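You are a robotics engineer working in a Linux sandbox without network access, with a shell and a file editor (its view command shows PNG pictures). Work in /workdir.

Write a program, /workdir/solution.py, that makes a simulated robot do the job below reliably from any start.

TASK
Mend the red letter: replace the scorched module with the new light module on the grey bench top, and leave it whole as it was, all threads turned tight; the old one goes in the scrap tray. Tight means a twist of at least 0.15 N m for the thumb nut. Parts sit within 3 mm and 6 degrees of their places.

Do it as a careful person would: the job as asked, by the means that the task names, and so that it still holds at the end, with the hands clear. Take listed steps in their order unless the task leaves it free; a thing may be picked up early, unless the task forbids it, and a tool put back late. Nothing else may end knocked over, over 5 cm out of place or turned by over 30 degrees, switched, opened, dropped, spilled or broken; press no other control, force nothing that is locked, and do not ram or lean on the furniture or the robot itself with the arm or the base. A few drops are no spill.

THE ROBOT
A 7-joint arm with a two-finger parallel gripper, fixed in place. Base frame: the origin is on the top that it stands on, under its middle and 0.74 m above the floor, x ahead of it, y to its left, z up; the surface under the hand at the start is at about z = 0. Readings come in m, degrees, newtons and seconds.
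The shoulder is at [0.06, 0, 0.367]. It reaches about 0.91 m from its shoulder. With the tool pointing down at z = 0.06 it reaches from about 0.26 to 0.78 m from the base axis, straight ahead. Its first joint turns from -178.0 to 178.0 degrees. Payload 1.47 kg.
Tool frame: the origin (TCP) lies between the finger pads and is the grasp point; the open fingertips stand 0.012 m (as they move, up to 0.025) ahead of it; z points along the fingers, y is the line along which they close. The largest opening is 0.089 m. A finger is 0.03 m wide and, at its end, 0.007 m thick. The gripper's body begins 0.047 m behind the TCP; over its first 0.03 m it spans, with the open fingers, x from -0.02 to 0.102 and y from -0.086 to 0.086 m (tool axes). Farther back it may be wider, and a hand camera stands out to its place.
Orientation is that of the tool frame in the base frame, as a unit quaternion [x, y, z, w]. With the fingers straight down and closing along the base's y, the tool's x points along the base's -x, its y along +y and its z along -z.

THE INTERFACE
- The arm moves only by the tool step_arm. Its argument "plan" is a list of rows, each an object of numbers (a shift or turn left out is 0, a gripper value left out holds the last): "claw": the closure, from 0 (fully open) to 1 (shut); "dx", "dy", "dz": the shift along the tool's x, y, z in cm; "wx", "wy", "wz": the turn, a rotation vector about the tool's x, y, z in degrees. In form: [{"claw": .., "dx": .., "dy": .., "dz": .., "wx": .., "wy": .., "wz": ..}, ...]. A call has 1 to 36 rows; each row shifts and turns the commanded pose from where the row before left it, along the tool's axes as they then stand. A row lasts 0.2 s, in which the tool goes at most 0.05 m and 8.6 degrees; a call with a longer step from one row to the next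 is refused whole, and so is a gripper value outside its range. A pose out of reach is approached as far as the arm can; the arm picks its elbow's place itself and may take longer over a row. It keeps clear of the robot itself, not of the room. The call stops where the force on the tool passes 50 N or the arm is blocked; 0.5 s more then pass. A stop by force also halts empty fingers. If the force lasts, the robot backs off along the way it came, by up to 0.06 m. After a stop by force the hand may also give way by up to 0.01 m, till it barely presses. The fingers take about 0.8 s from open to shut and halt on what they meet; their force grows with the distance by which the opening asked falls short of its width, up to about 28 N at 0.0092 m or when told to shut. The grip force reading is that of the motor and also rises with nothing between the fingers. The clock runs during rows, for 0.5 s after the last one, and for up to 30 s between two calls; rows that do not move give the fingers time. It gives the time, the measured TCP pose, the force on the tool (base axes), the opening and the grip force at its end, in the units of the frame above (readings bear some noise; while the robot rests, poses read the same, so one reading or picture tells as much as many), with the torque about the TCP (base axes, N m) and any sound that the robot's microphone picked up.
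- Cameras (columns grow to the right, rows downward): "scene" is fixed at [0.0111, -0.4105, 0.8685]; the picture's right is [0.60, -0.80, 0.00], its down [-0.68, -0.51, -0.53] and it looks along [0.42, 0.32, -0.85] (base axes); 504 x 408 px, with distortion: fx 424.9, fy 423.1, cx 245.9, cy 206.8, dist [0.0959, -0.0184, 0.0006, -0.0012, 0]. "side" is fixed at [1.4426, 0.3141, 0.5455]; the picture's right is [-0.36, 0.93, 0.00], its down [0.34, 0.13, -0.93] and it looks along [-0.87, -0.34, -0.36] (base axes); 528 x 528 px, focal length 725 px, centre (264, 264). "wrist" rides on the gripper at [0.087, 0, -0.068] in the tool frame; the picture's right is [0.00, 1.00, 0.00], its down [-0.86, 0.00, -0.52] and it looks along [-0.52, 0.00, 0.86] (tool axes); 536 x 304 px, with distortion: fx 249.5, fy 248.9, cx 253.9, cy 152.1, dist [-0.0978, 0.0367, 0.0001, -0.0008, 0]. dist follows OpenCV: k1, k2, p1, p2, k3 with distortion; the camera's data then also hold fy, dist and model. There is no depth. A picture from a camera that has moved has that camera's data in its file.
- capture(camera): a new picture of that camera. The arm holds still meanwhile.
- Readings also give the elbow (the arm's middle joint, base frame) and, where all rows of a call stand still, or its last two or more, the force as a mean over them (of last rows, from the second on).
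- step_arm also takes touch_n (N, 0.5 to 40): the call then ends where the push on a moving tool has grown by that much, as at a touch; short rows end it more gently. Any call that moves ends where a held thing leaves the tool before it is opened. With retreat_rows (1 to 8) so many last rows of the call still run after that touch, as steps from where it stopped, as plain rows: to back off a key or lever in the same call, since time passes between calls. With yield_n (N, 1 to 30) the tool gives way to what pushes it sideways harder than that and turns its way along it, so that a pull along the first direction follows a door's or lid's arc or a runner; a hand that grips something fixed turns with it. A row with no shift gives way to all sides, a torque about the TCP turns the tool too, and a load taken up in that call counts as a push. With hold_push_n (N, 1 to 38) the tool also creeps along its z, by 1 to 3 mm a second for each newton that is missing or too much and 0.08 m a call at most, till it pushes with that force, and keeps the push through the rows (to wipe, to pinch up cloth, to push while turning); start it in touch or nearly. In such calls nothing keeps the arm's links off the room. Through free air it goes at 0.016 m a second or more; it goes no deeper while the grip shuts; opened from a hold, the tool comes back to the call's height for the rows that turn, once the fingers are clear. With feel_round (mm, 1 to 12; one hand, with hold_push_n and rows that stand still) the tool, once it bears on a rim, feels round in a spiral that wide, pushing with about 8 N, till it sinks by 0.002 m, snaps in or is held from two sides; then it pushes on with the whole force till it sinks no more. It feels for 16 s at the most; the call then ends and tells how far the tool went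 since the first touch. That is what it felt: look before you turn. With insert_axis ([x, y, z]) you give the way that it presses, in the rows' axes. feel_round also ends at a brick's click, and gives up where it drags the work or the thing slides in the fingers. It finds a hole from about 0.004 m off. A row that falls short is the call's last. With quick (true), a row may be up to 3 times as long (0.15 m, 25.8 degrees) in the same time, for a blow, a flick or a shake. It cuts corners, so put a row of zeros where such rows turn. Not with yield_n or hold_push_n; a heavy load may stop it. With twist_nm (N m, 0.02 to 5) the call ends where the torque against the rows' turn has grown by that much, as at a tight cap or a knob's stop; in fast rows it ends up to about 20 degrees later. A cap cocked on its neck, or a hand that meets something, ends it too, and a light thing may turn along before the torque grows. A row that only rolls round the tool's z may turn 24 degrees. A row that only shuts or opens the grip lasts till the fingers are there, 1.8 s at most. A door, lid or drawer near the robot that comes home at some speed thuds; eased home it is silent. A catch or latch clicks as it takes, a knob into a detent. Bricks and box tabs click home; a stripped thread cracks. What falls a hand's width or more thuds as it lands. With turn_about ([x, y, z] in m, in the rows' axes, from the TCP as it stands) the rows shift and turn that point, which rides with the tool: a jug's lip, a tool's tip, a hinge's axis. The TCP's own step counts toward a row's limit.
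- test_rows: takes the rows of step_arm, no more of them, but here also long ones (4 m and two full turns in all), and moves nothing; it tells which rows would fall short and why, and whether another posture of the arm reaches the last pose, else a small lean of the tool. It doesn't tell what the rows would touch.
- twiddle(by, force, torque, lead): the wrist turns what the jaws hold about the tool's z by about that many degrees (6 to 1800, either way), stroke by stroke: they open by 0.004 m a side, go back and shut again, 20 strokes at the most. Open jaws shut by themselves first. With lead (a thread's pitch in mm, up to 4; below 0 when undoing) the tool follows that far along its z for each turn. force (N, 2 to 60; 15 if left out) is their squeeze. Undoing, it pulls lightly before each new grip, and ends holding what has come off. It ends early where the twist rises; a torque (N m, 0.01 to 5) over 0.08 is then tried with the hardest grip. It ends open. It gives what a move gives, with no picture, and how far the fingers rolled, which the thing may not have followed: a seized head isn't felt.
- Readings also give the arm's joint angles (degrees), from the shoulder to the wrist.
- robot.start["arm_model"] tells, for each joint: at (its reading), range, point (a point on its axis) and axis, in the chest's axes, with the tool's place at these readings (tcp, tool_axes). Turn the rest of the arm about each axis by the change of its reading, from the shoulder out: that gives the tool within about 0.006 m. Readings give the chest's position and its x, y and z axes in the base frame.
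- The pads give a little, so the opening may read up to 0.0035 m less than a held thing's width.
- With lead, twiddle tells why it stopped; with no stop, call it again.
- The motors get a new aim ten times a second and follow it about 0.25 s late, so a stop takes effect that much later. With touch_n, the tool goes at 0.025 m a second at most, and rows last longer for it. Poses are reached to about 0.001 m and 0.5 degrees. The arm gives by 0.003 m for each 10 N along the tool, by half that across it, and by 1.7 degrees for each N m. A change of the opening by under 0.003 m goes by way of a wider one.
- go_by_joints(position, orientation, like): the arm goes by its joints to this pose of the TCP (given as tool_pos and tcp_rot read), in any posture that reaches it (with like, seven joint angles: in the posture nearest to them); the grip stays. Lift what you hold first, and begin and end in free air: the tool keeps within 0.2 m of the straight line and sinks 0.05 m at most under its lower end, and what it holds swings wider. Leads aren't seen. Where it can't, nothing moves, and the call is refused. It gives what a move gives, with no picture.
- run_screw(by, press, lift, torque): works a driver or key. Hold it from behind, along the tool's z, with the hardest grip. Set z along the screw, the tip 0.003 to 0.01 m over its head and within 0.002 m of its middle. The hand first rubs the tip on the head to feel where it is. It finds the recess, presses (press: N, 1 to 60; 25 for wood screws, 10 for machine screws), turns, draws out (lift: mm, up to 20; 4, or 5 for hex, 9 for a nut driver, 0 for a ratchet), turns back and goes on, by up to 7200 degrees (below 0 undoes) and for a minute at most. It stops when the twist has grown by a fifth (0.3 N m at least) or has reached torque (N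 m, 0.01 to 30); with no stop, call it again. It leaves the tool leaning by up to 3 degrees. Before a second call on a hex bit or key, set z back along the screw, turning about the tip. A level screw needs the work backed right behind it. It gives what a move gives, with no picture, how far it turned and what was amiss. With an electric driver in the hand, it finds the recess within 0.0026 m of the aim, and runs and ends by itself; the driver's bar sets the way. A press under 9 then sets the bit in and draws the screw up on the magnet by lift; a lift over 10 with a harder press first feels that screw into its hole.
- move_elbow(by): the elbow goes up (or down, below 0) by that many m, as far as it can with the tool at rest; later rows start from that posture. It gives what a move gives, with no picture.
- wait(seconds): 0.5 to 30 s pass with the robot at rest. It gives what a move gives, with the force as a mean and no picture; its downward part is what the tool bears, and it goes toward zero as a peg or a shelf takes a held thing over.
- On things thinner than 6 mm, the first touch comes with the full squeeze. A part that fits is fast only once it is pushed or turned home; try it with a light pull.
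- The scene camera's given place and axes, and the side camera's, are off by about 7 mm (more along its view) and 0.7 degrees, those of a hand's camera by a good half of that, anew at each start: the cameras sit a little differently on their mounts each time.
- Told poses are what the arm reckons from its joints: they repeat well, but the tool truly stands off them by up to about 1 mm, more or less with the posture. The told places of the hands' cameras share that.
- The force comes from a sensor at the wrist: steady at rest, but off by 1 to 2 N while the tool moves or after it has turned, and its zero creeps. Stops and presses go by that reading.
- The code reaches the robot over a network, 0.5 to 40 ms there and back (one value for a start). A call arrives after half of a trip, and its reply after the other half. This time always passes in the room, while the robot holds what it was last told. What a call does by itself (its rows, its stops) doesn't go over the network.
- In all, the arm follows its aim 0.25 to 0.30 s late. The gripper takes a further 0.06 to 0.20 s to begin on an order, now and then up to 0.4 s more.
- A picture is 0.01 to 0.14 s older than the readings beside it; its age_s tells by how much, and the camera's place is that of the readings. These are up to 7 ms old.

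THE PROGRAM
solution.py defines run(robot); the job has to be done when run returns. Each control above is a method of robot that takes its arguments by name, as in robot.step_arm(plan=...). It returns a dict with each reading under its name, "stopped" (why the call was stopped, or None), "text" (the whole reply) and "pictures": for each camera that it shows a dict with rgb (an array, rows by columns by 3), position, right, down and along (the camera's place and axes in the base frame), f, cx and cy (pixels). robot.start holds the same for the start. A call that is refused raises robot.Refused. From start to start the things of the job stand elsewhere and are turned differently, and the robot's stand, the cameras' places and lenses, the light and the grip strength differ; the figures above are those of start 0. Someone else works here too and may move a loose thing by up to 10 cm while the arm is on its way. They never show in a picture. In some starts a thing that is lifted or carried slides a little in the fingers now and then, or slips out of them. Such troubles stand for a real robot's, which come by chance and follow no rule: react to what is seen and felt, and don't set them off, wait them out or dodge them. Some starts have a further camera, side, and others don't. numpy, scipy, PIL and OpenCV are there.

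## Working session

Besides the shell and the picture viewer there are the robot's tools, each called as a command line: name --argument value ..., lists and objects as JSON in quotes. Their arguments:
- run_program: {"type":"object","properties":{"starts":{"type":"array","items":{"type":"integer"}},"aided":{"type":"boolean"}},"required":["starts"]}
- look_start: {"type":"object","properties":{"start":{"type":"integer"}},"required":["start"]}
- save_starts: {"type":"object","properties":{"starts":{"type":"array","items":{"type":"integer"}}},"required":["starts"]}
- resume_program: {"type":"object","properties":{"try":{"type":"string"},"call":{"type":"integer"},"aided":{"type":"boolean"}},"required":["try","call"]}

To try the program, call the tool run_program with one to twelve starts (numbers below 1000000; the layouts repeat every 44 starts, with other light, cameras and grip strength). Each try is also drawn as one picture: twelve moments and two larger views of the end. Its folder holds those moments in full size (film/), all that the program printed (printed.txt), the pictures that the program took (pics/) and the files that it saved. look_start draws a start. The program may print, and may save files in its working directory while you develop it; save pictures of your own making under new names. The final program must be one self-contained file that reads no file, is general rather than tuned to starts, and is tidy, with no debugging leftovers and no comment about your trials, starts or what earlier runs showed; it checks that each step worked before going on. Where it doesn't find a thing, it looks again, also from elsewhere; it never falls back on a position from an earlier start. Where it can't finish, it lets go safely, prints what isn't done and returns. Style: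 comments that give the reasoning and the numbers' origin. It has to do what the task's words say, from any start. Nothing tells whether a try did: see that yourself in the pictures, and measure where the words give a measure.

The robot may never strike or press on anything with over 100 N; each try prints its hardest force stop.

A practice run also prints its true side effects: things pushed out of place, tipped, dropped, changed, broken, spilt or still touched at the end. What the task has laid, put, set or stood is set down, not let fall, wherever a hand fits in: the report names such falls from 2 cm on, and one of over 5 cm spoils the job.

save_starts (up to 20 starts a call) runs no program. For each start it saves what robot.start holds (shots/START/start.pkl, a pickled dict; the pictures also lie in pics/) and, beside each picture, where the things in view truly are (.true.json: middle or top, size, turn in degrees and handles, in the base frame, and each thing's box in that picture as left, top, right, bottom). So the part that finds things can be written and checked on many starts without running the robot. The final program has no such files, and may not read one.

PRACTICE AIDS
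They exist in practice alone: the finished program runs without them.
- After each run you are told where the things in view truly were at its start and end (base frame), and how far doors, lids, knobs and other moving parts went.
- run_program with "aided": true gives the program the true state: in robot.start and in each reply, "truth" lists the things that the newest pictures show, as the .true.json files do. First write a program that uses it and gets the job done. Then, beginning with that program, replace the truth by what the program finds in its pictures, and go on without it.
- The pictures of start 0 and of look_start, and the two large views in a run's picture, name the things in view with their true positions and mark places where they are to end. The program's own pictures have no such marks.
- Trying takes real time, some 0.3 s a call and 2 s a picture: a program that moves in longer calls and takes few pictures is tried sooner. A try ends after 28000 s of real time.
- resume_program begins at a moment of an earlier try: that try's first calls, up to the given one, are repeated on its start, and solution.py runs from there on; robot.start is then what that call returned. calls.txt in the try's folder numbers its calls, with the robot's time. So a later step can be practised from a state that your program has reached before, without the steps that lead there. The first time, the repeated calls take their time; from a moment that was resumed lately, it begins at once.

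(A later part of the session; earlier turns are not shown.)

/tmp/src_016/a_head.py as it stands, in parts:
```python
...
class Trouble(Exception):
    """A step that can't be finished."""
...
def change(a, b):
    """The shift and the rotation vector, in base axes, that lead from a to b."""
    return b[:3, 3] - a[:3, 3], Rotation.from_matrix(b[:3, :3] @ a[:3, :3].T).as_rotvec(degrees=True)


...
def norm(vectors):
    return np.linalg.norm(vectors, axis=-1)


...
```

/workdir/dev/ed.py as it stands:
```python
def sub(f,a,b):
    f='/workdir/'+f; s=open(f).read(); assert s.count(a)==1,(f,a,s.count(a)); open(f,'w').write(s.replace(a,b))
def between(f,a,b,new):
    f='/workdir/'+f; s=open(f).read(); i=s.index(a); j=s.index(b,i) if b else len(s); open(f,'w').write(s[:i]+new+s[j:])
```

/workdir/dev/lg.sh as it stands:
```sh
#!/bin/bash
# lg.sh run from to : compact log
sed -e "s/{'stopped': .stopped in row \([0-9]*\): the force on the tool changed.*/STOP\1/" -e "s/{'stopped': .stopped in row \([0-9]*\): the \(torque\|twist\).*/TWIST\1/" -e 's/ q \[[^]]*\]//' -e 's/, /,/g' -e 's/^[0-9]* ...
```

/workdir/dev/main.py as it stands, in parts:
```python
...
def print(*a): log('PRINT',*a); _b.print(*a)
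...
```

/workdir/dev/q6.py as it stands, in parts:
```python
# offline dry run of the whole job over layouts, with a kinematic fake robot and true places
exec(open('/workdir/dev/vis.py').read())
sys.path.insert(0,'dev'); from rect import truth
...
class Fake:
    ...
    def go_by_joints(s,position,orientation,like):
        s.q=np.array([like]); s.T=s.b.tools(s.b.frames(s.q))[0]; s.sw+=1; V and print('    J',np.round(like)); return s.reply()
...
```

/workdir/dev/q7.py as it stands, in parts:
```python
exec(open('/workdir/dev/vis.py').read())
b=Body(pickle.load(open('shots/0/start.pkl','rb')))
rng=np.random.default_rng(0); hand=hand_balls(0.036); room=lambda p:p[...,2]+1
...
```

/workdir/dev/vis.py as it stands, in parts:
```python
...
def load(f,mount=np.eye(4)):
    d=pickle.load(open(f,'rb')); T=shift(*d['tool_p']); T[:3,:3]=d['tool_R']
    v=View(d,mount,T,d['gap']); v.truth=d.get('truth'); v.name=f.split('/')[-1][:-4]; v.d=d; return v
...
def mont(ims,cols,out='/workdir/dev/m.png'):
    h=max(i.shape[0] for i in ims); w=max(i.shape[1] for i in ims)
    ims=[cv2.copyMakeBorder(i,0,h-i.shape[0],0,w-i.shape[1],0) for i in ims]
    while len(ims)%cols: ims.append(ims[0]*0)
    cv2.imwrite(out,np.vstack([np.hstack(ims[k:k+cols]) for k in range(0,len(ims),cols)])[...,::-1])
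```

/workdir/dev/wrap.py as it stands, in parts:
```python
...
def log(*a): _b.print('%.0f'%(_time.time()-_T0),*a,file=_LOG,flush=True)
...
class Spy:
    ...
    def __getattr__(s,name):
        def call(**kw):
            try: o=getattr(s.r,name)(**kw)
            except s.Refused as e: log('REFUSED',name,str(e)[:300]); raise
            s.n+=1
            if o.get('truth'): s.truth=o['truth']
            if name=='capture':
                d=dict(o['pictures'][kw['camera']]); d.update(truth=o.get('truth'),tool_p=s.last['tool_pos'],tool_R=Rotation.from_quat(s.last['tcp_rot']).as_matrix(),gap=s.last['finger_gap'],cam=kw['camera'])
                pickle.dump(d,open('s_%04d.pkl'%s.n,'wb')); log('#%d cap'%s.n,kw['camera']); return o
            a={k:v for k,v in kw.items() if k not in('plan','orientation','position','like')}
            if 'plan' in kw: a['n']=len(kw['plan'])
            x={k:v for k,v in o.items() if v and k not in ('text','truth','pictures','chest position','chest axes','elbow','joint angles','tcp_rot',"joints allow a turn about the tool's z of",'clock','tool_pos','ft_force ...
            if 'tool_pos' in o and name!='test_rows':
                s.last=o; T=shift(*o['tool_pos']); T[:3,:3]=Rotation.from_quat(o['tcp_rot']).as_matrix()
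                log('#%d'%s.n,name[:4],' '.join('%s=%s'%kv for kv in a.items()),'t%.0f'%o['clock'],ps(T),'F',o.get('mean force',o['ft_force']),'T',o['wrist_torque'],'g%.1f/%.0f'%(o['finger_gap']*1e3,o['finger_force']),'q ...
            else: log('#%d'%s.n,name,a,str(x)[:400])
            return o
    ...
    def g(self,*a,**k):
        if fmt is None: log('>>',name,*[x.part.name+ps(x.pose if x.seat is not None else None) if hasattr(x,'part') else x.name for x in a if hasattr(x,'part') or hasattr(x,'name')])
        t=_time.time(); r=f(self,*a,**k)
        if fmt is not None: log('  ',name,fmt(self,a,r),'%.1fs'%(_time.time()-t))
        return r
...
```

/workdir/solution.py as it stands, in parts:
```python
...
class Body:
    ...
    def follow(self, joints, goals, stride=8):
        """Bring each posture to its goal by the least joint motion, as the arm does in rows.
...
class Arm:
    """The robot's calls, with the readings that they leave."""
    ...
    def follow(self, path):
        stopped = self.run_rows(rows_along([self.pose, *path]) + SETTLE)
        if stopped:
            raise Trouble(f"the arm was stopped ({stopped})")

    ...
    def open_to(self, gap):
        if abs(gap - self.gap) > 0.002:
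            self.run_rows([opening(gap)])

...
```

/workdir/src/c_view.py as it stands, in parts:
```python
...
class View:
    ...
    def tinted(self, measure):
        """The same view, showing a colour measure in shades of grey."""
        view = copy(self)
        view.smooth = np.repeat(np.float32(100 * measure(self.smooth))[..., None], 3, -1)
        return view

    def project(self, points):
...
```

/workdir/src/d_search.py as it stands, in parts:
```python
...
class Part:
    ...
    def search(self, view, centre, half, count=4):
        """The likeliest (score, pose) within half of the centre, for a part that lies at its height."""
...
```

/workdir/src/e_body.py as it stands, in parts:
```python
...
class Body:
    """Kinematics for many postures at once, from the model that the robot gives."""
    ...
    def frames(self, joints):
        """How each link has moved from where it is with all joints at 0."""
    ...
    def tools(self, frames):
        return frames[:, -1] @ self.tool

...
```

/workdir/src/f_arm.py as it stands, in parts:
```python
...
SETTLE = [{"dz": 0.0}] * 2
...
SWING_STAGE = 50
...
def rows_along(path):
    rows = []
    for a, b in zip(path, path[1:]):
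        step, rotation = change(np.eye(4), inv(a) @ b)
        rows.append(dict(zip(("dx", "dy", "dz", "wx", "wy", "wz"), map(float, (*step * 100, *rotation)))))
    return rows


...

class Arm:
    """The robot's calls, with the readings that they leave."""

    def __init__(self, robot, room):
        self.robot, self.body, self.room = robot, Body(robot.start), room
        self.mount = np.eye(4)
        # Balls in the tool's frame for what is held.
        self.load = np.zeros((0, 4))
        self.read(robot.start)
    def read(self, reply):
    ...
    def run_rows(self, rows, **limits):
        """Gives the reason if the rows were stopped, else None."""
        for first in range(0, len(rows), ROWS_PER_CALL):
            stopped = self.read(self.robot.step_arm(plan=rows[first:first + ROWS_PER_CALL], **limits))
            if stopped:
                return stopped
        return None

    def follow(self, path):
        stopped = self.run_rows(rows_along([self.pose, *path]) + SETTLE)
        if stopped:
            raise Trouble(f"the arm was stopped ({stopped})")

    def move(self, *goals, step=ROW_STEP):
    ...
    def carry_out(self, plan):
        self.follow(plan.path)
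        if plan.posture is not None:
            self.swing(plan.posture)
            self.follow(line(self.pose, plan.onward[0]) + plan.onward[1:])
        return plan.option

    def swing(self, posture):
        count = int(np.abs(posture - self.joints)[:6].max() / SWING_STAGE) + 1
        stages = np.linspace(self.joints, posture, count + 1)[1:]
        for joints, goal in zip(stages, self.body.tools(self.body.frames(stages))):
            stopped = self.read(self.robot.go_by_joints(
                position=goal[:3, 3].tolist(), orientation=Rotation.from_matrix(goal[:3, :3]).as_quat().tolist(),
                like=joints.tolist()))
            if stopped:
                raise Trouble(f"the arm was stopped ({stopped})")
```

```bash
cd /workdir && sed -i "s/'text','truth','pictures',/'text','truth','pictures','stops so far',/; s/log('REFUSED',name,str(e)\[:300\])/log('REFUSED',name,str(e)[:300],np.round(kw.get('like',0)),np.round(kw.get('position',0),3))/" dev/wrap.py; cat > /tmp/a.py <<'E'
import re,glob
n={}
for f in sorted(glob.glob('runs/01[4-9]_*/log.txt')):
    prev=None; was=False
    for l in open(f):
        m=re.search(r'#(\d+) (\w+) .*?(\(.*?\)) .* g([\d.]+)/(\d+) q (\[.*?\])',l)
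        if 'REFUSED' in l:
            if not was: print('REF',f[5:-8],prev[3],prev[4],prev[5],prev[6].replace(' ',''))
            was=True
        if m:
            if m[2]=='go_b':
                was=False; h=int(m[5])>5; n[h]=n.get(h,0)+1
                if h: print('   ok',f[5:-8],prev[3][prev[3].index('y'):],prev[6].replace(' ',''),'->',m[3],m[6].replace(' ',''))
            prev=m
print(n)
E
python /tmp/a.py | tail -50
```

```text
REF 014_start44 (259.5 -134.1 339.7 y-78.9 t0.2) 36.9 0 [94,22,-140,131,-165,-67,-156]
REF 014_start46 (255.0 -163.0 320.8 y150.6 t0.4) 37.3 0 [16,-64,-41,152,-36,85,-153]
REF 014_start51 (308.2 146.5 320.2 y30.6 t0.1) 32.0 0 [39,-37,-8,150,-5,67,5]
REF 014_start67 (156.5 -264.4 339.9 y-114.7 t0.1) 36.8 0 [-150,48,117,128,138,-81,-81]
REF 014_start72 (267.6 -122.2 319.8 y150.5 t0.5) 36.8 0 [-140,80,135,152,-45,99,-130]
REF 014_start75 (255.1 -165.1 319.8 y150.3 t0.2) 37.2 0 [14,-62,-41,152,-36,84,-154]
REF 014_start8 (255.4 146.7 320.0 y173.8 t0.1) 32.0 0 [12,-51,20,156,16,74,-153]
   ok 016_start42 y59.6 t0.4) [-29,-8,-30,154,-8,33,-112] -> (251.3 -191.7 169.7 y-0.3 t0.4) [-49,-22,5,168,2,34,-46]
   ok 016_start44 y-135.8 t0.3) [-133,44,119,133,141,-75,-39] -> (315.7 -341.0 241.1 y-110.5 t34.3) [-101,36,81,135,94,-66,-38]
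   ok 016_start44 y-110.5 t34.3) [-101,36,81,135,94,-66,-38] -> (466.3 -371.5 240.8 y-55.6 t60.3) [-71,36,49,138,44,-63,-37]
   ok 016_start44 y-55.6 t60.3) [-71,36,49,138,44,-63,-37] -> (590.8 -240.5 237.1 y32.7 t66.6) [-40,32,14,140,-3,-57,-36]
   ok 016_start44 y32.7 t66.6) [-40,32,14,140,-3,-57,-36] -> (565.0 -77.9 193.9 y79.1 t51.8) [-8,27,-21,143,-52,-50,-35]
   ok 016_start44 y79.1 t51.8) [-8,27,-21,143,-52,-50,-35] -> (425.0 -28.2 157.8 y114.5 t25.9) [23,22,-55,145,-102,-43,-32]
   ok 016_start44 y114.5 t25.9) [23,22,-55,145,-102,-43,-32] -> (277.2 -102.0 169.9 y149.3 t0.2) [55,20,-93,147,-148,-39,-33]
   ok 016_start72 y119.7 t0.1) [-160,43,123,153,-41,62,-126] -> (243.1 -167.8 138.4 y90.8 t27.8) [-124,22,82,148,-28,62,-111]
   ok 016_start72 y90.8 t27.8) [-124,22,82,148,-28,62,-111] -> (224.9 -237.3 177.1 y60.1 t27.4) [-109,1,62,143,-14,62,-96]
   ok 016_start72 y60.1 t27.4) [-109,1,62,143,-14,62,-96] -> (283.5 -281.7 320.1 y29.7 t0.0) [-49,-21,-2,139,-1,62,-81]
   ok 016_start8 y90.6 t0.2) [118,-23,-84,149,-38,40,-26] -> (374.0 300.7 238.5 y44.1 t11.3) [84,-5,-38,139,-18,39,17]
   ok 016_start8 y44.1 t11.3) [84,-5,-38,139,-18,39,17] -> (294.4 402.0 170.1 y-0.2 t0.4) [59,13,1,129,-1,37,61]
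   ok 019_start100 y-74.9 t0.4) [87,54,-117,132,47,83,23] -> (320.7 -139.1 181.5 y-27.7 t30.0) [46,26,-80,136,28,75,-27]
   ok 019_start100 y-27.7 t30.0) [46,26,-80,136,28,75,-27] -> (310.8 -151.5 197.5 y31.8 t30.3) [12,2,-51,138,13,70,-80]
   ok 019_start100 y31.8 t30.3) [12,2,-51,138,13,70,-80] -> (302.6 -243.5 319.9 y89.8 t0.3) [-33,-24,-11,141,-5,63,-130]
   ok 019_start100 y30.6 t0.3) [-35,-24,-28,139,-12,63,-86] -> (169.5 -181.8 155.4 y5.6 t38.4) [-2,7,-59,147,8,68,-70]
REF 019_start100 (169.5 -181.8 155.4 y5.6 t38.4) 22.6 28 [-2,7,-59,147,8,68,-70]
   ok 019_start100 y5.7 t38.4) [-4,11,-58,135,10,78,-72] -> (172.7 -174.1 144.7 y-30.5 t35.2) [30,35,-85,149,34,73,-54]
   ok 019_start100 y-30.5 t35.2) [30,35,-85,149,34,73,-54] -> (216.0 -214.7 195.2 y-59.3 t0.5) [64,63,-113,162,60,70,-40]
   ok 019_start105 y45.4 t0.2) [-76,-27,2,158,1,49,-121] -> (157.6 -399.0 179.9 y72.8 t21.0) [-46,-3,-34,154,-44,11,-112]
REF 019_start105 (157.6 -399.0 179.9 y72.8 t21.0) 22.4 28 [-46,-3,-34,154,-44,11,-112]
   ok 019_start113 y-74.9 t0.0) [-47,-4,-28,151,-4,33,3] -> (151.0 -409.3 140.7 y-3.1 t22.1) [-27,11,-52,151,-44,4,-31]
REF 019_start113 (151.0 -409.3 140.7 y-3.1 t22.1) 22.8 28 [-27,11,-52,151,-44,4,-31]
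   ok 019_start113 y-3.2 t22.1) [-25,-17,-49,148,-50,34,-34] -> (205.5 -466.9 234.3 y43.1 t36.4) [-23,3,-57,142,-79,1,-50]
REF 019_start113 (205.5 -466.9 234.3 y43.1 t36.4) 22.8 28 [-23,3,-57,142,-79,1,-50]
   ok 019_start72 y89.8 t0.4) [-140,23,97,149,-36,40,-102] -> (254.9 -271.4 170.3 y88.3 t19.0) [-94,1,47,144,-18,51,-122]
   ok 019_start72 y88.3 t19.0) [-94,1,47,144,-18,51,-122] -> (283.4 -282.2 320.3 y90.0 t0.2) [-49,-21,-2,139,-1,62,-141]
   ok 019_start72 y90.2 t0.5) [53,34,-92,146,-132,-47,13] -> (537.9 -147.9 151.4 y82.5 t32.0) [32,31,-58,131,-89,-14,-9]
REF 019_start72 (537.9 -147.9 151.4 y82.5 t32.0) 18.0 28 [32,31,-58,131,-89,-14,-9]
   ok 019_start72 y82.1 t32.2) [16,11,-38,139,-66,3,-41] -> (605.8 -148.4 207.9 y61.8 t27.0) [6,19,-18,121,-34,27,-47]
   ok 019_start72 y61.8 t27.0) [6,19,-18,121,-34,27,-47] -> (628.6 -21.2 195.0 y50.7 t0.8) [-3,28,1,102,0,51,-53]
   ok 019_start72 y-8.5 t0.1) [-63,7,46,141,-9,35,-1] -> (535.4 -89.3 182.0 y-37.4 t30.1) [-74,17,62,143,37,6,-18]
   ok 019_start72 y-37.4 t30.1) [-74,17,62,143,37,6,-18] -> (477.3 -144.7 167.6 y-71.9 t29.4) [-82,23,75,145,82,-18,-32]
   ok 019_start72 y-71.9 t29.4) [-82,23,75,145,82,-18,-32] -> (300.4 -95.7 169.7 y-90.1 t0.1) [-96,39,94,147,126,-51,-50]
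   ok 019_start72 y-74.7 t0.5) [-33,38,76,130,130,-52,-29] -> (352.2 11.4 168.6 y-172.4 t1.0) [-64,39,84,138,129,-52,50]
   ok 019_start72 y-172.4 t1.0) [-64,39,84,138,129,-52,50] -> (299.0 -92.2 169.8 y90.3 t0.5) [-96,42,95,148,124,-53,132]
   ok 019_start72 y-75.9 t0.3) [-3,4,-14,141,2,34,58] -> (580.1 -231.9 219.9 y-35.1 t37.8) [14,20,-43,132,-42,-5,57]
REF 019_start72 (580.1 -231.9 219.9 y-35.1 t37.8) 22.4 28 [14,20,-43,132,-42,-5,57]
   ok 019_start91 y75.5 t0.0) [-76,-24,10,155,5,48,-146] -> (219.0 -390.6 180.3 y72.0 t20.9) [-42,-1,-28,152,-40,11,-105]
REF 019_start91 (219.0 -390.6 180.3 y72.0 t20.9) 22.8 28 [-42,-1,-28,152,-40,11,-105]
{False: 224, True: 33}
```

```bash
cd /workdir && cat > /tmp/a.py <<'E'
exec(open('/workdir/dev/vis.py').read())
import re
B=Body(pickle.load(open('shots/0/start.pkl','rb')))
def feat(a,b):
    T=B.tools(B.frames(np.linspace(a,b,21))); g=-T[:,2,:3]; t=np.degrees(np.arccos(g[:,2].clip(-1,1))); p=T[:,:3,3]
    ang=lambda u,v:np.degrees(np.arccos((u@v).clip(-1,1)))
    return 'tilt %2.0f %2.0f max %2.0f | g-change %2.0f, min-to-ends %2.0f | dev %3.0f sink %2.0f | rot %3.0f dq %.0f'%(t[0],t[-1],t.max(),ang(g,g[0])[-1],np.minimum(ang(g,g[0]),ang(g,g[-1])).max(),1e3*norm(p-np.linspace(p[0],p[-1],21)).max(),1e3*(min(p[0,2],p[-1,2])-p[:,2].min()),norm(change(T[0],T[-1])[1]),np.abs(b-a).max()), np.round(p[-1]*1e3)
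for f in sorted(glob.glob('runs/01[6-9]_*/log.txt')):
    q=None
    for l in open(f):
        m=re.search(r'plan_joints .*\[(.*?)\]',l)
        if m: P=np.array([float(x) for x in m[1].split()]); st=None
        m=re.search(r'#(\d+) (\w+) .*?(\(.*?\)) .* g([\d.]+)/(\d+) q (\[.*?\])',l)
        if 'REFUSED' in l or (m and m[2]=='go_b'):
            if st is None: st=list(np.linspace(q,P,int(np.abs(P-q)[:6].max()/50)+2)[1:])
            like=st.pop(0) if st else P
            if held: print('REF' if not m else ' ok',f[14:-8],*feat(q,like),np.round(like).astype(int),'' if not m else 'off %.0f'%np.abs(like-eval(m[6])).max())
        if m: q=np.array(eval(m[6]),float); held=int(m[5])>5
E
python /tmp/a.py | sed 's/   */ /g'
```

```text
 ok 42 tilt 0 1 max 2 | g-change 1, min-to-ends 2 | dev 15 sink 0 | rot 61 dq 65 [ 248. -189. 166.] [-51 -21 7 168 4 34 -47] off 2
 ok 44 tilt 1 34 max 34 | g-change 34, min-to-ends 17 | dev 18 sink 0 | rot 44 dq 48 [ 320. -338. 242.] [-102 40 84 135 93 -69 -38] off 4
 ok 44 tilt 35 60 max 60 | g-change 28, min-to-ends 14 | dev 25 sink 1 | rot 53 dq 50 [ 470. -368. 240.] [-70 36 48 138 44 -63 -37] off 1
 ok 44 tilt 60 66 max 67 | g-change 25, min-to-ends 13 | dev 21 sink 0 | rot 56 dq 48 [ 592. -238. 236.] [-38 32 13 140 -4 -56 -36] off 2
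 ok 44 tilt 66 51 max 66 | g-change 27, min-to-ends 13 | dev 23 sink 0 | rot 56 dq 49 [565. -77. 193.] [ -7 27 -22 142 -52 -50 -34] off 1
 ok 44 tilt 51 26 max 51 | g-change 28, min-to-ends 14 | dev 20 sink 0 | rot 50 dq 49 [424. -30. 158.] [ 24 23 -58 145 -101 -44 -33] off 3
 ok 44 tilt 26 1 max 26 | g-change 26, min-to-ends 13 | dev 13 sink 2 | rot 44 dq 47 [ 276. -104. 170.] [ 56 19 -93 147 -149 -38 -32] off 1
 ok 72 tilt 1 28 max 28 | g-change 27, min-to-ends 15 | dev 23 sink 0 | rot 38 dq 41 [ 240. -166. 139.] [-124 22 82 148 -27 62 -111] off 1
 ok 72 tilt 28 28 max 32 | g-change 21, min-to-ends 12 | dev 22 sink 4 | rot 37 dq 41 [ 222. -236. 177.] [-88 0 41 144 -14 62 -97] off 21
 ok 72 tilt 27 0 max 27 | g-change 27, min-to-ends 15 | dev 19 sink 0 | rot 39 dq 62 [ 281. -283. 320.] [-52 -21 0 139 0 62 -82] off 3
 ok 8 tilt 0 11 max 11 | g-change 11, min-to-ends 6 | dev 25 sink 0 | rot 49 dq 44 [372. 301. 238.] [ 89 -5 -42 139 -19 39 18] off 5
 ok 8 tilt 11 0 max 11 | g-change 11, min-to-ends 6 | dev 14 sink 0 | rot 45 dq 44 [292. 403. 172.] [ 60 13 0 129 0 38 61] off 1
 ok 100 tilt 0 30 max 30 | g-change 30, min-to-ends 18 | dev 32 sink 0 | rot 53 dq 51 [ 323. -139. 184.] [ 46 28 -81 135 30 76 -28] off 2
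 ok 100 tilt 30 30 max 34 | g-change 38, min-to-ends 21 | dev 20 sink 8 | rot 64 dq 53 [ 312. -153. 199.] [ 6 2 -45 138 13 70 -80] off 6
 ok 100 tilt 30 0 max 30 | g-change 30, min-to-ends 19 | dev 17 sink 0 | rot 64 dq 51 [ 304. -244. 321.] [ -35 -24 -9 141 -4 63 -131] off 2
 ok 100 tilt 0 39 max 39 | g-change 39, min-to-ends 21 | dev 33 sink 0 | rot 49 dq 35 [ 169. -181. 156.] [ 0 7 -61 147 9 69 -70] off 2
REF 100 tilt 38 38 max 44 | g-change 30, min-to-ends 17 | dev 26 sink 12 | rot 44 dq 36 [ 115. -158. 157.] [ 34 39 -93 155 29 74 -53] 
 ok 100 tilt 38 35 max 41 | g-change 23, min-to-ends 13 | dev 21 sink 0 | rot 38 dq 34 [ 173. -176. 145.] [ 30 37 -86 148 36 74 -56] off 2
 ok 100 tilt 35 1 max 35 | g-change 35, min-to-ends 19 | dev 22 sink 0 | rot 43 dq 33 [ 219. -216. 197.] [ 63 63 -113 162 61 71 -40] off 1
 ok 105 tilt 0 21 max 21 | g-change 21, min-to-ends 10 | dev 18 sink 0 | rot 34 dq 45 [ 155. -400. 180.] [ -44 -3 -36 154 -44 11 -112] off 2
REF 105 tilt 21 23 max 26 | g-change 5, min-to-ends 3 | dev 23 sink 1 | rot 42 dq 44 [ 203. -362. 151.] [ -11 22 -75 150 -88 -27 -103] 
REF 105 tilt 21 24 max 26 | g-change 5, min-to-ends 4 | dev 22 sink 0 | rot 42 dq 42 [ 211. -370. 145.] [ -17 19 -66 150 -84 -22 -105] 
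REF 105 tilt 21 29 max 30 | g-change 9, min-to-ends 5 | dev 27 sink 0 | rot 41 dq 44 [ 231. -399. 173.] [ -18 16 -66 146 -84 -22 -104] 
REF 105 tilt 22 34 max 35 | g-change 14, min-to-ends 7 | dev 34 sink 0 | rot 42 dq 47 [ 235. -442. 213.] [ -19 14 -66 141 -84 -21 -104] 
 ok 113 tilt 0 22 max 22 | g-change 22, min-to-ends 12 | dev 18 sink 0 | rot 75 dq 40 [ 150. -407. 139.] [-27 11 -52 151 -44 4 -31] off 0
REF 113 tilt 22 22 max 25 | g-change 19, min-to-ends 11 | dev 17 sink 0 | rot 80 dq 40 [ 193. -354. 130.] [ -7 27 -75 152 -84 -24 -66] 
REF 113 tilt 22 27 max 29 | g-change 20, min-to-ends 12 | dev 23 sink 0 | rot 79 dq 40 [ 212. -388. 165.] [ -6 19 -76 148 -88 -18 -64] 
REF 113 tilt 22 31 max 33 | g-change 22, min-to-ends 13 | dev 29 sink 0 | rot 80 dq 46 [ 216. -422. 194.] [ -8 16 -76 144 -89 -18 -62] 
 ok 113 tilt 23 36 max 36 | g-change 19, min-to-ends 10 | dev 16 sink 0 | rot 51 dq 34 [ 209. -465. 233.] [-15 4 -65 142 -77 0 -53] off 8
REF 113 tilt 36 28 max 36 | g-change 19, min-to-ends 10 | dev 15 sink 1 | rot 56 dq 35 [ 238. -403. 212.] [ -4 25 -82 137 -103 -34 -71] 
 ok 72 tilt 1 19 max 19 | g-change 20, min-to-ends 9 | dev 35 sink 31 | rot 20 dq 48 [ 251. -271. 170.] [ -96 1 48 144 -18 51 -122] off 2
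 ok 72 tilt 19 0 max 19 | g-change 19, min-to-ends 10 | dev 17 sink 0 | rot 19 dq 47 [ 281. -283. 320.] [ -52 -21 0 139 0 62 -142] off 3
 ok 72 tilt 1 32 max 32 | g-change 32, min-to-ends 16 | dev 17 sink 4 | rot 32 dq 44 [ 536. -150. 150.] [ 35 33 -61 132 -88 -16 -9] off 3
REF 72 tilt 32 35 max 38 | g-change 4, min-to-ends 3 | dev 23 sink 0 | rot 23 dq 45 [ 635. -159. 164.] [ 16 31 -31 117 -44 16 -31] 
 ok 72 tilt 32 27 max 33 | g-change 5, min-to-ends 3 | dev 19 sink 0 | rot 23 dq 33 [ 606. -149. 208.] [ 7 20 -19 120 -33 27 -47] off 1
 ok 72 tilt 27 1 max 27 | g-change 27, min-to-ends 13 | dev 17 sink 0 | rot 31 dq 34 [627. -20. 192.] [ -2 28 0 102 0 51 -53] off 1
 ok 72 tilt 1 30 max 30 | g-change 30, min-to-ends 15 | dev 24 sink 1 | rot 39 dq 45 [535. -89. 181.] [-74 17 62 143 36 6 -18] off 1
 ok 72 tilt 30 30 max 34 | g-change 2, min-to-ends 4 | dev 21 sink 0 | rot 33 dq 44 [ 478. -144. 169.] [-85 28 78 145 81 -22 -34] off 5
 ok 72 tilt 30 1 max 30 | g-change 29, min-to-ends 15 | dev 24 sink 13 | rot 36 dq 44 [302. -98. 172.] [-96 38 94 147 126 -51 -51] off 1
 ok 72 tilt 0 1 max 1 | g-change 1, min-to-ends 0 | dev 6 sink 0 | rot 97 dq 80 [352. 12. 169.] [-64 40 86 139 127 -52 52] off 2
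 ok 72 tilt 2 0 max 2 | g-change 1, min-to-ends 1 | dev 5 sink 0 | rot 96 dq 82 [299. -91. 170.] [-96 42 95 148 124 -53 132] off 0
 ok 72 tilt 1 38 max 38 | g-change 38, min-to-ends 19 | dev 31 sink 0 | rot 54 dq 44 [ 582. -232. 224.] [ 14 19 -43 132 -42 -5 56] off 1
REF 72 tilt 38 39 max 44 | g-change 17, min-to-ends 10 | dev 30 sink 0 | rot 57 dq 44 [ 582. -155. 251.] [ 30 35 -71 123 -86 -44 55] 
REF 72 tilt 38 42 max 47 | g-change 17, min-to-ends 11 | dev 34 sink 0 | rot 57 dq 44 [ 603. -164. 274.] [ 28 36 -70 118 -86 -46 56] 
REF 72 tilt 38 41 max 46 | g-change 17, min-to-ends 11 | dev 31 sink 0 | rot 55 dq 42 [ 610. -163. 251.] [ 26 37 -66 118 -84 -44 56] 
REF 72 tilt 38 46 max 50 | g-change 18, min-to-ends 12 | dev 39 sink 0 | rot 56 dq 44 [ 634. -179. 291.] [ 22 35 -65 113 -84 -44 57] 
 ok 91 tilt 1 21 max 21 | g-change 21, min-to-ends 10 | dev 20 sink 0 | rot 21 dq 46 [ 219. -393. 182.] [ -40 -1 -31 152 -41 11 -105] off 3
REF 91 tilt 21 23 max 26 | g-change 7, min-to-ends 5 | dev 24 sink 1 | rot 17 dq 47 [ 266. -337. 148.] [ -3 23 -72 149 -87 -27 -64] 
REF 91 tilt 21 24 max 27 | g-change 8, min-to-ends 5 | dev 23 sink 0 | rot 16 dq 44 [ 282. -343. 145.] [ -9 20 -64 148 -82 -22 -66] 
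REF 91 tilt 21 29 max 31 | g-change 11, min-to-ends 6 | dev 29 sink 0 | rot 19 dq 47 [ 299. -376. 173.] [-10 18 -63 144 -82 -22 -66] 
REF 91 tilt 22 34 max 35 | g-change 16, min-to-ends 8 | dev 34 sink 0 | rot 21 dq 48 [ 315. -406. 206.] [-11 16 -62 140 -82 -21 -65] 
```

```bash
cd /workdir && sed -n 338,342p runs/019_start91/calls.txt | cut -c1-150; cat > /tmp/x.py <<'E'
def run(robot):
    arm=Arm(robot,None); q0=arm.joints.copy(); P=np.array([33,46,-113,146,-133,-64,-23.])
    def gj(q,like=True):
        g=arm.body.tools(arm.body.frames(q[None]))[0]
        try:
            r=robot.go_by_joints(position=g[:3,3].tolist(),orientation=Rotation.from_matrix(g[:3,:3]).as_quat().tolist(),**({'like':q.tolist()} if like else {})); arm.read(r); return True
        except robot.Refused as e: return False
    def tests():
        for f in (0.1,0.2,0.3,0.4,0.5,0.6,0.75,1.0):
            ok=gj(q0+f*(P-q0)); print(f,ok,np.round(arm.joints),np.round(q0+f*(P-q0)))
            if ok:
                if not gj(q0):
                    print('back refused')
                    arm.follow(list(arm.body.tools(arm.body.frames(np.linspace(arm.joints,q0,20)[1:])))); gj(q0); print(np.round(arm.joints))
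    tests()
    arm.follow(list(arm.body.tools(arm.body.frames(np.linspace(arm.joints,P,24)[1:])))); print('rows',np.round(arm.joints))
    print(gj(P),np.round(arm.joints))
    arm.follow(list(arm.body.tools(arm.body.frames(np.linspace(arm.joints,q0,24)[1:])))); print('rows',np.round(arm.joints)); gj(q0)
    try: arm.open_to(0.04)
    except Lost: pass
    tests()
E
cat src/[a-z]_*.py /tmp/x.py > solution.py
```

```text
338 640.3 s step_arm
339 642.0 s go_by_joints
340 644.6 s step_arm
341 647.3 s step_arm
342 650.1 s step_arm
```

resume_program --try "019_start91" --call 339

```text
start 91: the program ran to its end; ended at 690 s after 32 calls; force stops 0; side effects: none; picture: runs/020_start91/film.png
truly, at the start (base frame, m): light module middle [0.011, -0.341, 0.008], turned -80.0 degrees; letter shell middle [0.256, -0.265, 0.03], turned 180.0 degrees; thumb nut middle [0.304, -0.347, 0.057], turned 180.0 degrees; thumb nut middle [0.202, -0.191, 0.057], turned 180.0 degrees; scrap tray top [0.548, -0.281, 0.004], turned 145.0 degrees; leaflet middle [0.369, -0.523, 0.133], turned 177.0 degrees; letter plaque middle [0.257, -0.265, 0.03], turned 180.0 degrees; scrap tray middle [0.548, -0.281, 0.013], turned 145.0 degrees
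truly, at the end (base frame, m): light module middle [0.303, -0.244, 0.021], turned -90.0 degrees; letter shell middle [0.255, -0.263, 0.03], turned -180.0 degrees; thumb nut middle [0.303, -0.344, 0.057], turned -17.0 degrees; thumb nut middle [0.215, -0.406, 0.007], turned -43.0 degrees; scorched module middle [0.548, -0.285, 0.012], turned -125.0 degrees; scrap tray top [0.548, -0.281, 0.004], turned 145.0 degrees; leaflet middle [0.369, -0.523, 0.133], turned 177.0 degrees; letter plaque middle [0.256, -0.262, 0.03], turned -180.0 degrees; scrap tray middle [0.548, -0.281, 0.013], turned 145.0 degrees
0.1 True [-42.   4. -29. 151. -51.   4. -95.] [-35.   4. -37. 151. -49.   4. -97.]
0.2 True [-27.   9. -46. 151. -60.  -4. -88.] [-27.   9. -45. 151. -59.  -4. -89.]
0.3 True [-20.  13. -52. 151. -64. -11. -85.] [-20.  13. -54. 150. -68. -12. -81.]
0.4 False [ -34.   -1.  -36.  152.  -41.   11. -105.] [-12.  18. -62. 150. -77. -19. -72.]
0.5 False [ -34.   -1.  -36.  152.  -41.   11. -105.] [ -5.  23. -71. 149. -87. -26. -64.]
0.6 False [ -34.   -1.  -36.  152.  -41.   11. -105.] [  3.  27. -79. 148. -96. -34. -56.]
0.75 False [ -34.   -1.  -36.  152.  -41.   11. -105.] [  14.   34.  -92.  148. -110.  -45.  -44.]
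1.0 False [ -34.   -1.  -36.  152.  -41.   11. -105.] [  33.   46. -113.  146. -133.  -64.  -23.]
rows [  37.   39. -113.  144. -138.  -59.  -16.]
True [  33.   45. -113.  146. -133.  -64.  -22.]
rows [  -0.   40.  -83.  131. -113.  -38.  -20.]
0.1 True [-34.   4. -37. 152. -50.   3. -96.] [-35.   4. -37. 151. -49.   4. -97.]
0.2 True [-30.   8. -43. 150. -63.  -4. -85.] [-27.   9. -45. 151. -59.  -4. -89.]
0.3 True [-17.  14. -56. 151. -64. -12. -84.] [-20.  13. -54. 150. -68. -12. -81.]
0.4 True [-13.  18. -62. 150. -77. -18. -73.] [-12.  18. -62. 150. -77. -19. -72.]
0.5 True [ -6.  21. -69. 149. -87. -25. -64.] [ -5.  23. -71. 149. -87. -26. -64.]
0.6 True [  2.  26. -78. 148. -98. -32. -55.] [  3.  27. -79. 148. -96. -34. -56.]
0.75 True [  14.   33.  -92.  147. -111.  -44.  -43.] [  14.   34.  -92.  148. -110.  -45.  -44.]
1.0 True [  34.   46. -113.  146. -133.  -64.  -22.] [  33.   46. -113.  146. -133.  -64.  -23.]
```

```bash
cd /workdir && cat > /tmp/e.py <<'E'
exec(open('/workdir/dev/ed.py').read())
between('src/f_arm.py','''    def swing(self''',None,'''    def swing(self, first, last):
        """Go by the joints from one posture to another. With a load, only short stages may be accepted."""
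        span, goal = np.abs(last - first)[:6].max(), self.body.tools(self.body.frames(last[None]))[0]
        if span < SWING_STAGE:
            orientation = Rotation.from_matrix(goal[:3, :3]).as_quat()
            try:
                return unhindered(self.read(self.robot.go_by_joints(
                    position=goal[:3, 3].tolist(), orientation=orientation.tolist(), like=last.tolist())))
            except self.robot.Refused:
                if span < SWING_STAGE / 4:
                    raise
        self.swing(first, (first + last) / 2)
        return self.swing((first + last) / 2, last)


''')
sub('src/f_arm.py','self.swing(plan.posture)','self.swing(self.joints, plan.posture)')
sub('src/f_arm.py','''        stopped = self.run_rows(rows_along([self.pose, *path]) + SETTLE)
        if stopped:
            raise Trouble(f"the arm was stopped ({stopped})")
''','''        unhindered(self.run_rows(rows_along([self.pose, *path]) + SETTLE))
''')
sub('src/f_arm.py','''class Arm:''','''def unhindered(stopped):
    if stopped:
        raise Trouble(f"the arm was stopped ({stopped})")


class Arm:''')
E
python /tmp/e.py; dev/lg.sh 019_start15 222 243 210 | grep -v "plan_\|   fit\|search" | sed "s/{'stops.*//"; grep "^708 #241" runs/019_start15/log.txt | cut -c150-
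```

```text
#222 step touch_n=4 n=9 t422 (337.4 223.8 55.6 y-0.3 t0.1) F [0.1,0.0,-0.1] T [0.0,0.02,0.0] g58.0/0 
#223 step n=1 t423 (337.5 224.2 55.9 y-0.2 t0.3) F [-0.04,0.03,0.09] T [-0.03,0.0,0.0] g43.5/27 
#225 step n=10 t426 (337.0 223.6 95.2 y-0.2 t0.3) F [0.04,-0.13,-0.6] T [0.02,0.03,0.0] g43.5/27 
>> seat reflector plate(313.7 271.6 79.3 y89.7 t0.0)
>> bring letter(476.9 27.1 -0.0 y-135.2 t0.0)
#226 step n=4 t427 (337.4 223.9 134.9 y-0.2 t0.3) F [-0.01,-0.22,-0.31] T [0.0,0.02,-0.01] g43.5/28 
#227 step n=21 t430 (432.1 136.8 135.4 y80.9 t0.1) F [1.5,0.1,0.8] T [-0.02,0.21,0.0] g0.0/20 {'stopped': 'stopped in row 12: the held thing left the tool; the commanded pose is now the measured one'}
#228 step n=3 t431 (431.7 136.9 135.3 y80.8 t0.1) F [1.08,0.03,0.71] T [-0.03,0.15,0.0] g0.0/20 
>> find_loose reflector plate(381.0 121.2 119.8 y170.9 t0.4)
>> poses_of_large reflector plate(381.0 121.2 119.8 y170.9 t0.4)
>> look_round
#229 step n=13 t435 (381.2 121.4 300.5 y155.8 t0.2) F [3.28,0.03,3.46] T [-0.03,0.53,-0.02] g0.0/20 
#231 step n=15 t438 (381.1 121.3 300.2 y65.6 t0.1) F [0.93,-0.09,0.6] T [0.0,0.13,-0.01] g0.0/20 
#233 step n=15 t442 (381.5 121.1 300.6 y-24.1 t0.2) F [0.33,0.14,-0.12] T [0.0,0.05,0.0] g0.0/20 
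#235 step n=12 t445 (380.8 121.6 299.6 y-89.4 t0.2) F [1.34,0.21,1.16] T [-0.02,0.23,0.0] g0.0/20 
   FOUND reflector plate (357.4 141.9 7.8 y148.0 t4.6) tilt 5 mid [357.31 142.02   9.81]
   T reflector plate [0.356,0.142,0.009] 148.0 5 [0.0,0.019]
>> fetch reflector plate(357.4 141.9 7.8 y148.0 t4.6)
>> pick reflector plate(357.4 141.9 7.8 y148.0 t4.6)
>> grasp reflector plate(357.4 141.9 7.8 y148.0 t4.6)
#237 step n=1 t449 (380.7 121.6 299.5 y-89.4 t0.2) F [1.58,0.06,1.24] T [-0.01,0.23,0.0] g57.6/0 
#238 step n=24 t455 (405.9 138.8 74.1 y58.1 t4.6) F [0.77,-0.11,0.25] T [0.01,0.09,-0.01] g58.0/0 
#239 step n=3 t456 (407.1 139.0 69.6 y58.2 t4.8) F [0.77,-0.04,0.36] T [0.0,0.11,0.0] g57.6/0 
#240 step touch_n=4 n=9 t458 (408.9 137.1 35.2 y58.0 t4.7) F [-0.8,-0.3,2.6] T [-0.08,-0.07,-0.05] g58.0/0 
#241 step n=1 t460 (409.9 138.5 40.0 y57.6 t3.4) F [-0.38,-0.34,10.58] T [0.01,0.06,-0.02] g14.8/3 {'stopped': 'stopped in row 1: the force on the tool passed its limit at 50 N (the readings are from after the
#242 step n=1 t461 (410.3 138.1 39.2 y57.6 t3.7) F [-0.05,-0.14,0.7] T [0.01,0.0,-0.01] g57.6/0 
#243 step n=3 t462 (406.6 139.9 73.9 y58.0 t4.3) F [-0.35,-0.18,0.34] T [0.01,0.01,-0.01] g57.6/0 
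>> find_again reflector plate(357.4 141.9 7.8 y148.0 t4.6)
>> find_loose reflector plate(357.4 141.9 7.8 y148.0 t4.6)
>> poses_of_large reflector plate(357.4 141.9 7.8 y148.0 t4.6)
>> look_round
: 'stopped in row 1: the force on the tool passed its limit at 50 N (the readings are from after the
```

```bash
cd /workdir && grep "blobs\|fallen\|left the\|>> find\|cap wr" runs/019_start124/log.txt | sed -n '15,32p' | cut -c1-120 | tr '\n' ';'; cat > /tmp/a.py <<'E'
exec(open('/workdir/dev/vis.py').read())
R='runs/019_start124/'; m=pickle.load(open(R+'mount.pkl','rb'))
lf=sorted(glob.glob(R+'loose_*'))[0]; n=int(lf[-8:-4])
vs=[load(f,m) for f in sorted(glob.glob(R+'s_*')) if int(f[-8:-4])>n][:8]
t=[t for t in vs[0].truth if t['name']=='thumb nut']; print(t[0])
c=np.array(t[0]['centre'])
def crop(v,c,k=5,s=300,tint=None):
    im=v.rgb if tint is None else v.tinted(tint).smooth*2.5
    return cv2.resize(cv2.getRectSubPix(np.uint8(im),(s//k,s//k),tuple(map(float,v.project(c)))),None,fx=k,fy=k,interpolation=cv2.INTER_CUBIC)
mont([crop(v,c) for v in vs]+[crop(v,c,tint=yellowness) for v in vs[4:]],4)
E
python /tmp/a.py
```

```text
67 #34 cap wrist;70 #36 cap wrist;78 #39 cap wrist;81 #41 cap wrist;85 #43 cap wrist;88 #45 cap wrist;91 #47 cap wrist;101 #50 cap wrist;105 #52 cap wrist;109 #54 cap wrist;112 #56 cap wrist;115 #58 cap wrist;122 #61 cap wrist;125 #63 cap wrist;129 #65 cap wrist;133 #67 cap wrist;135 #69 cap wrist;142 #72 cap wrist;{'name': 'thumb nut', 'centre': [0.551, 0.02, 0.062], 'size': [0.023, 0.023, 0.014], 'yaw': -91.0, 'tilt': 90, 'foot_top_z': [0.046, 0.077]}
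```

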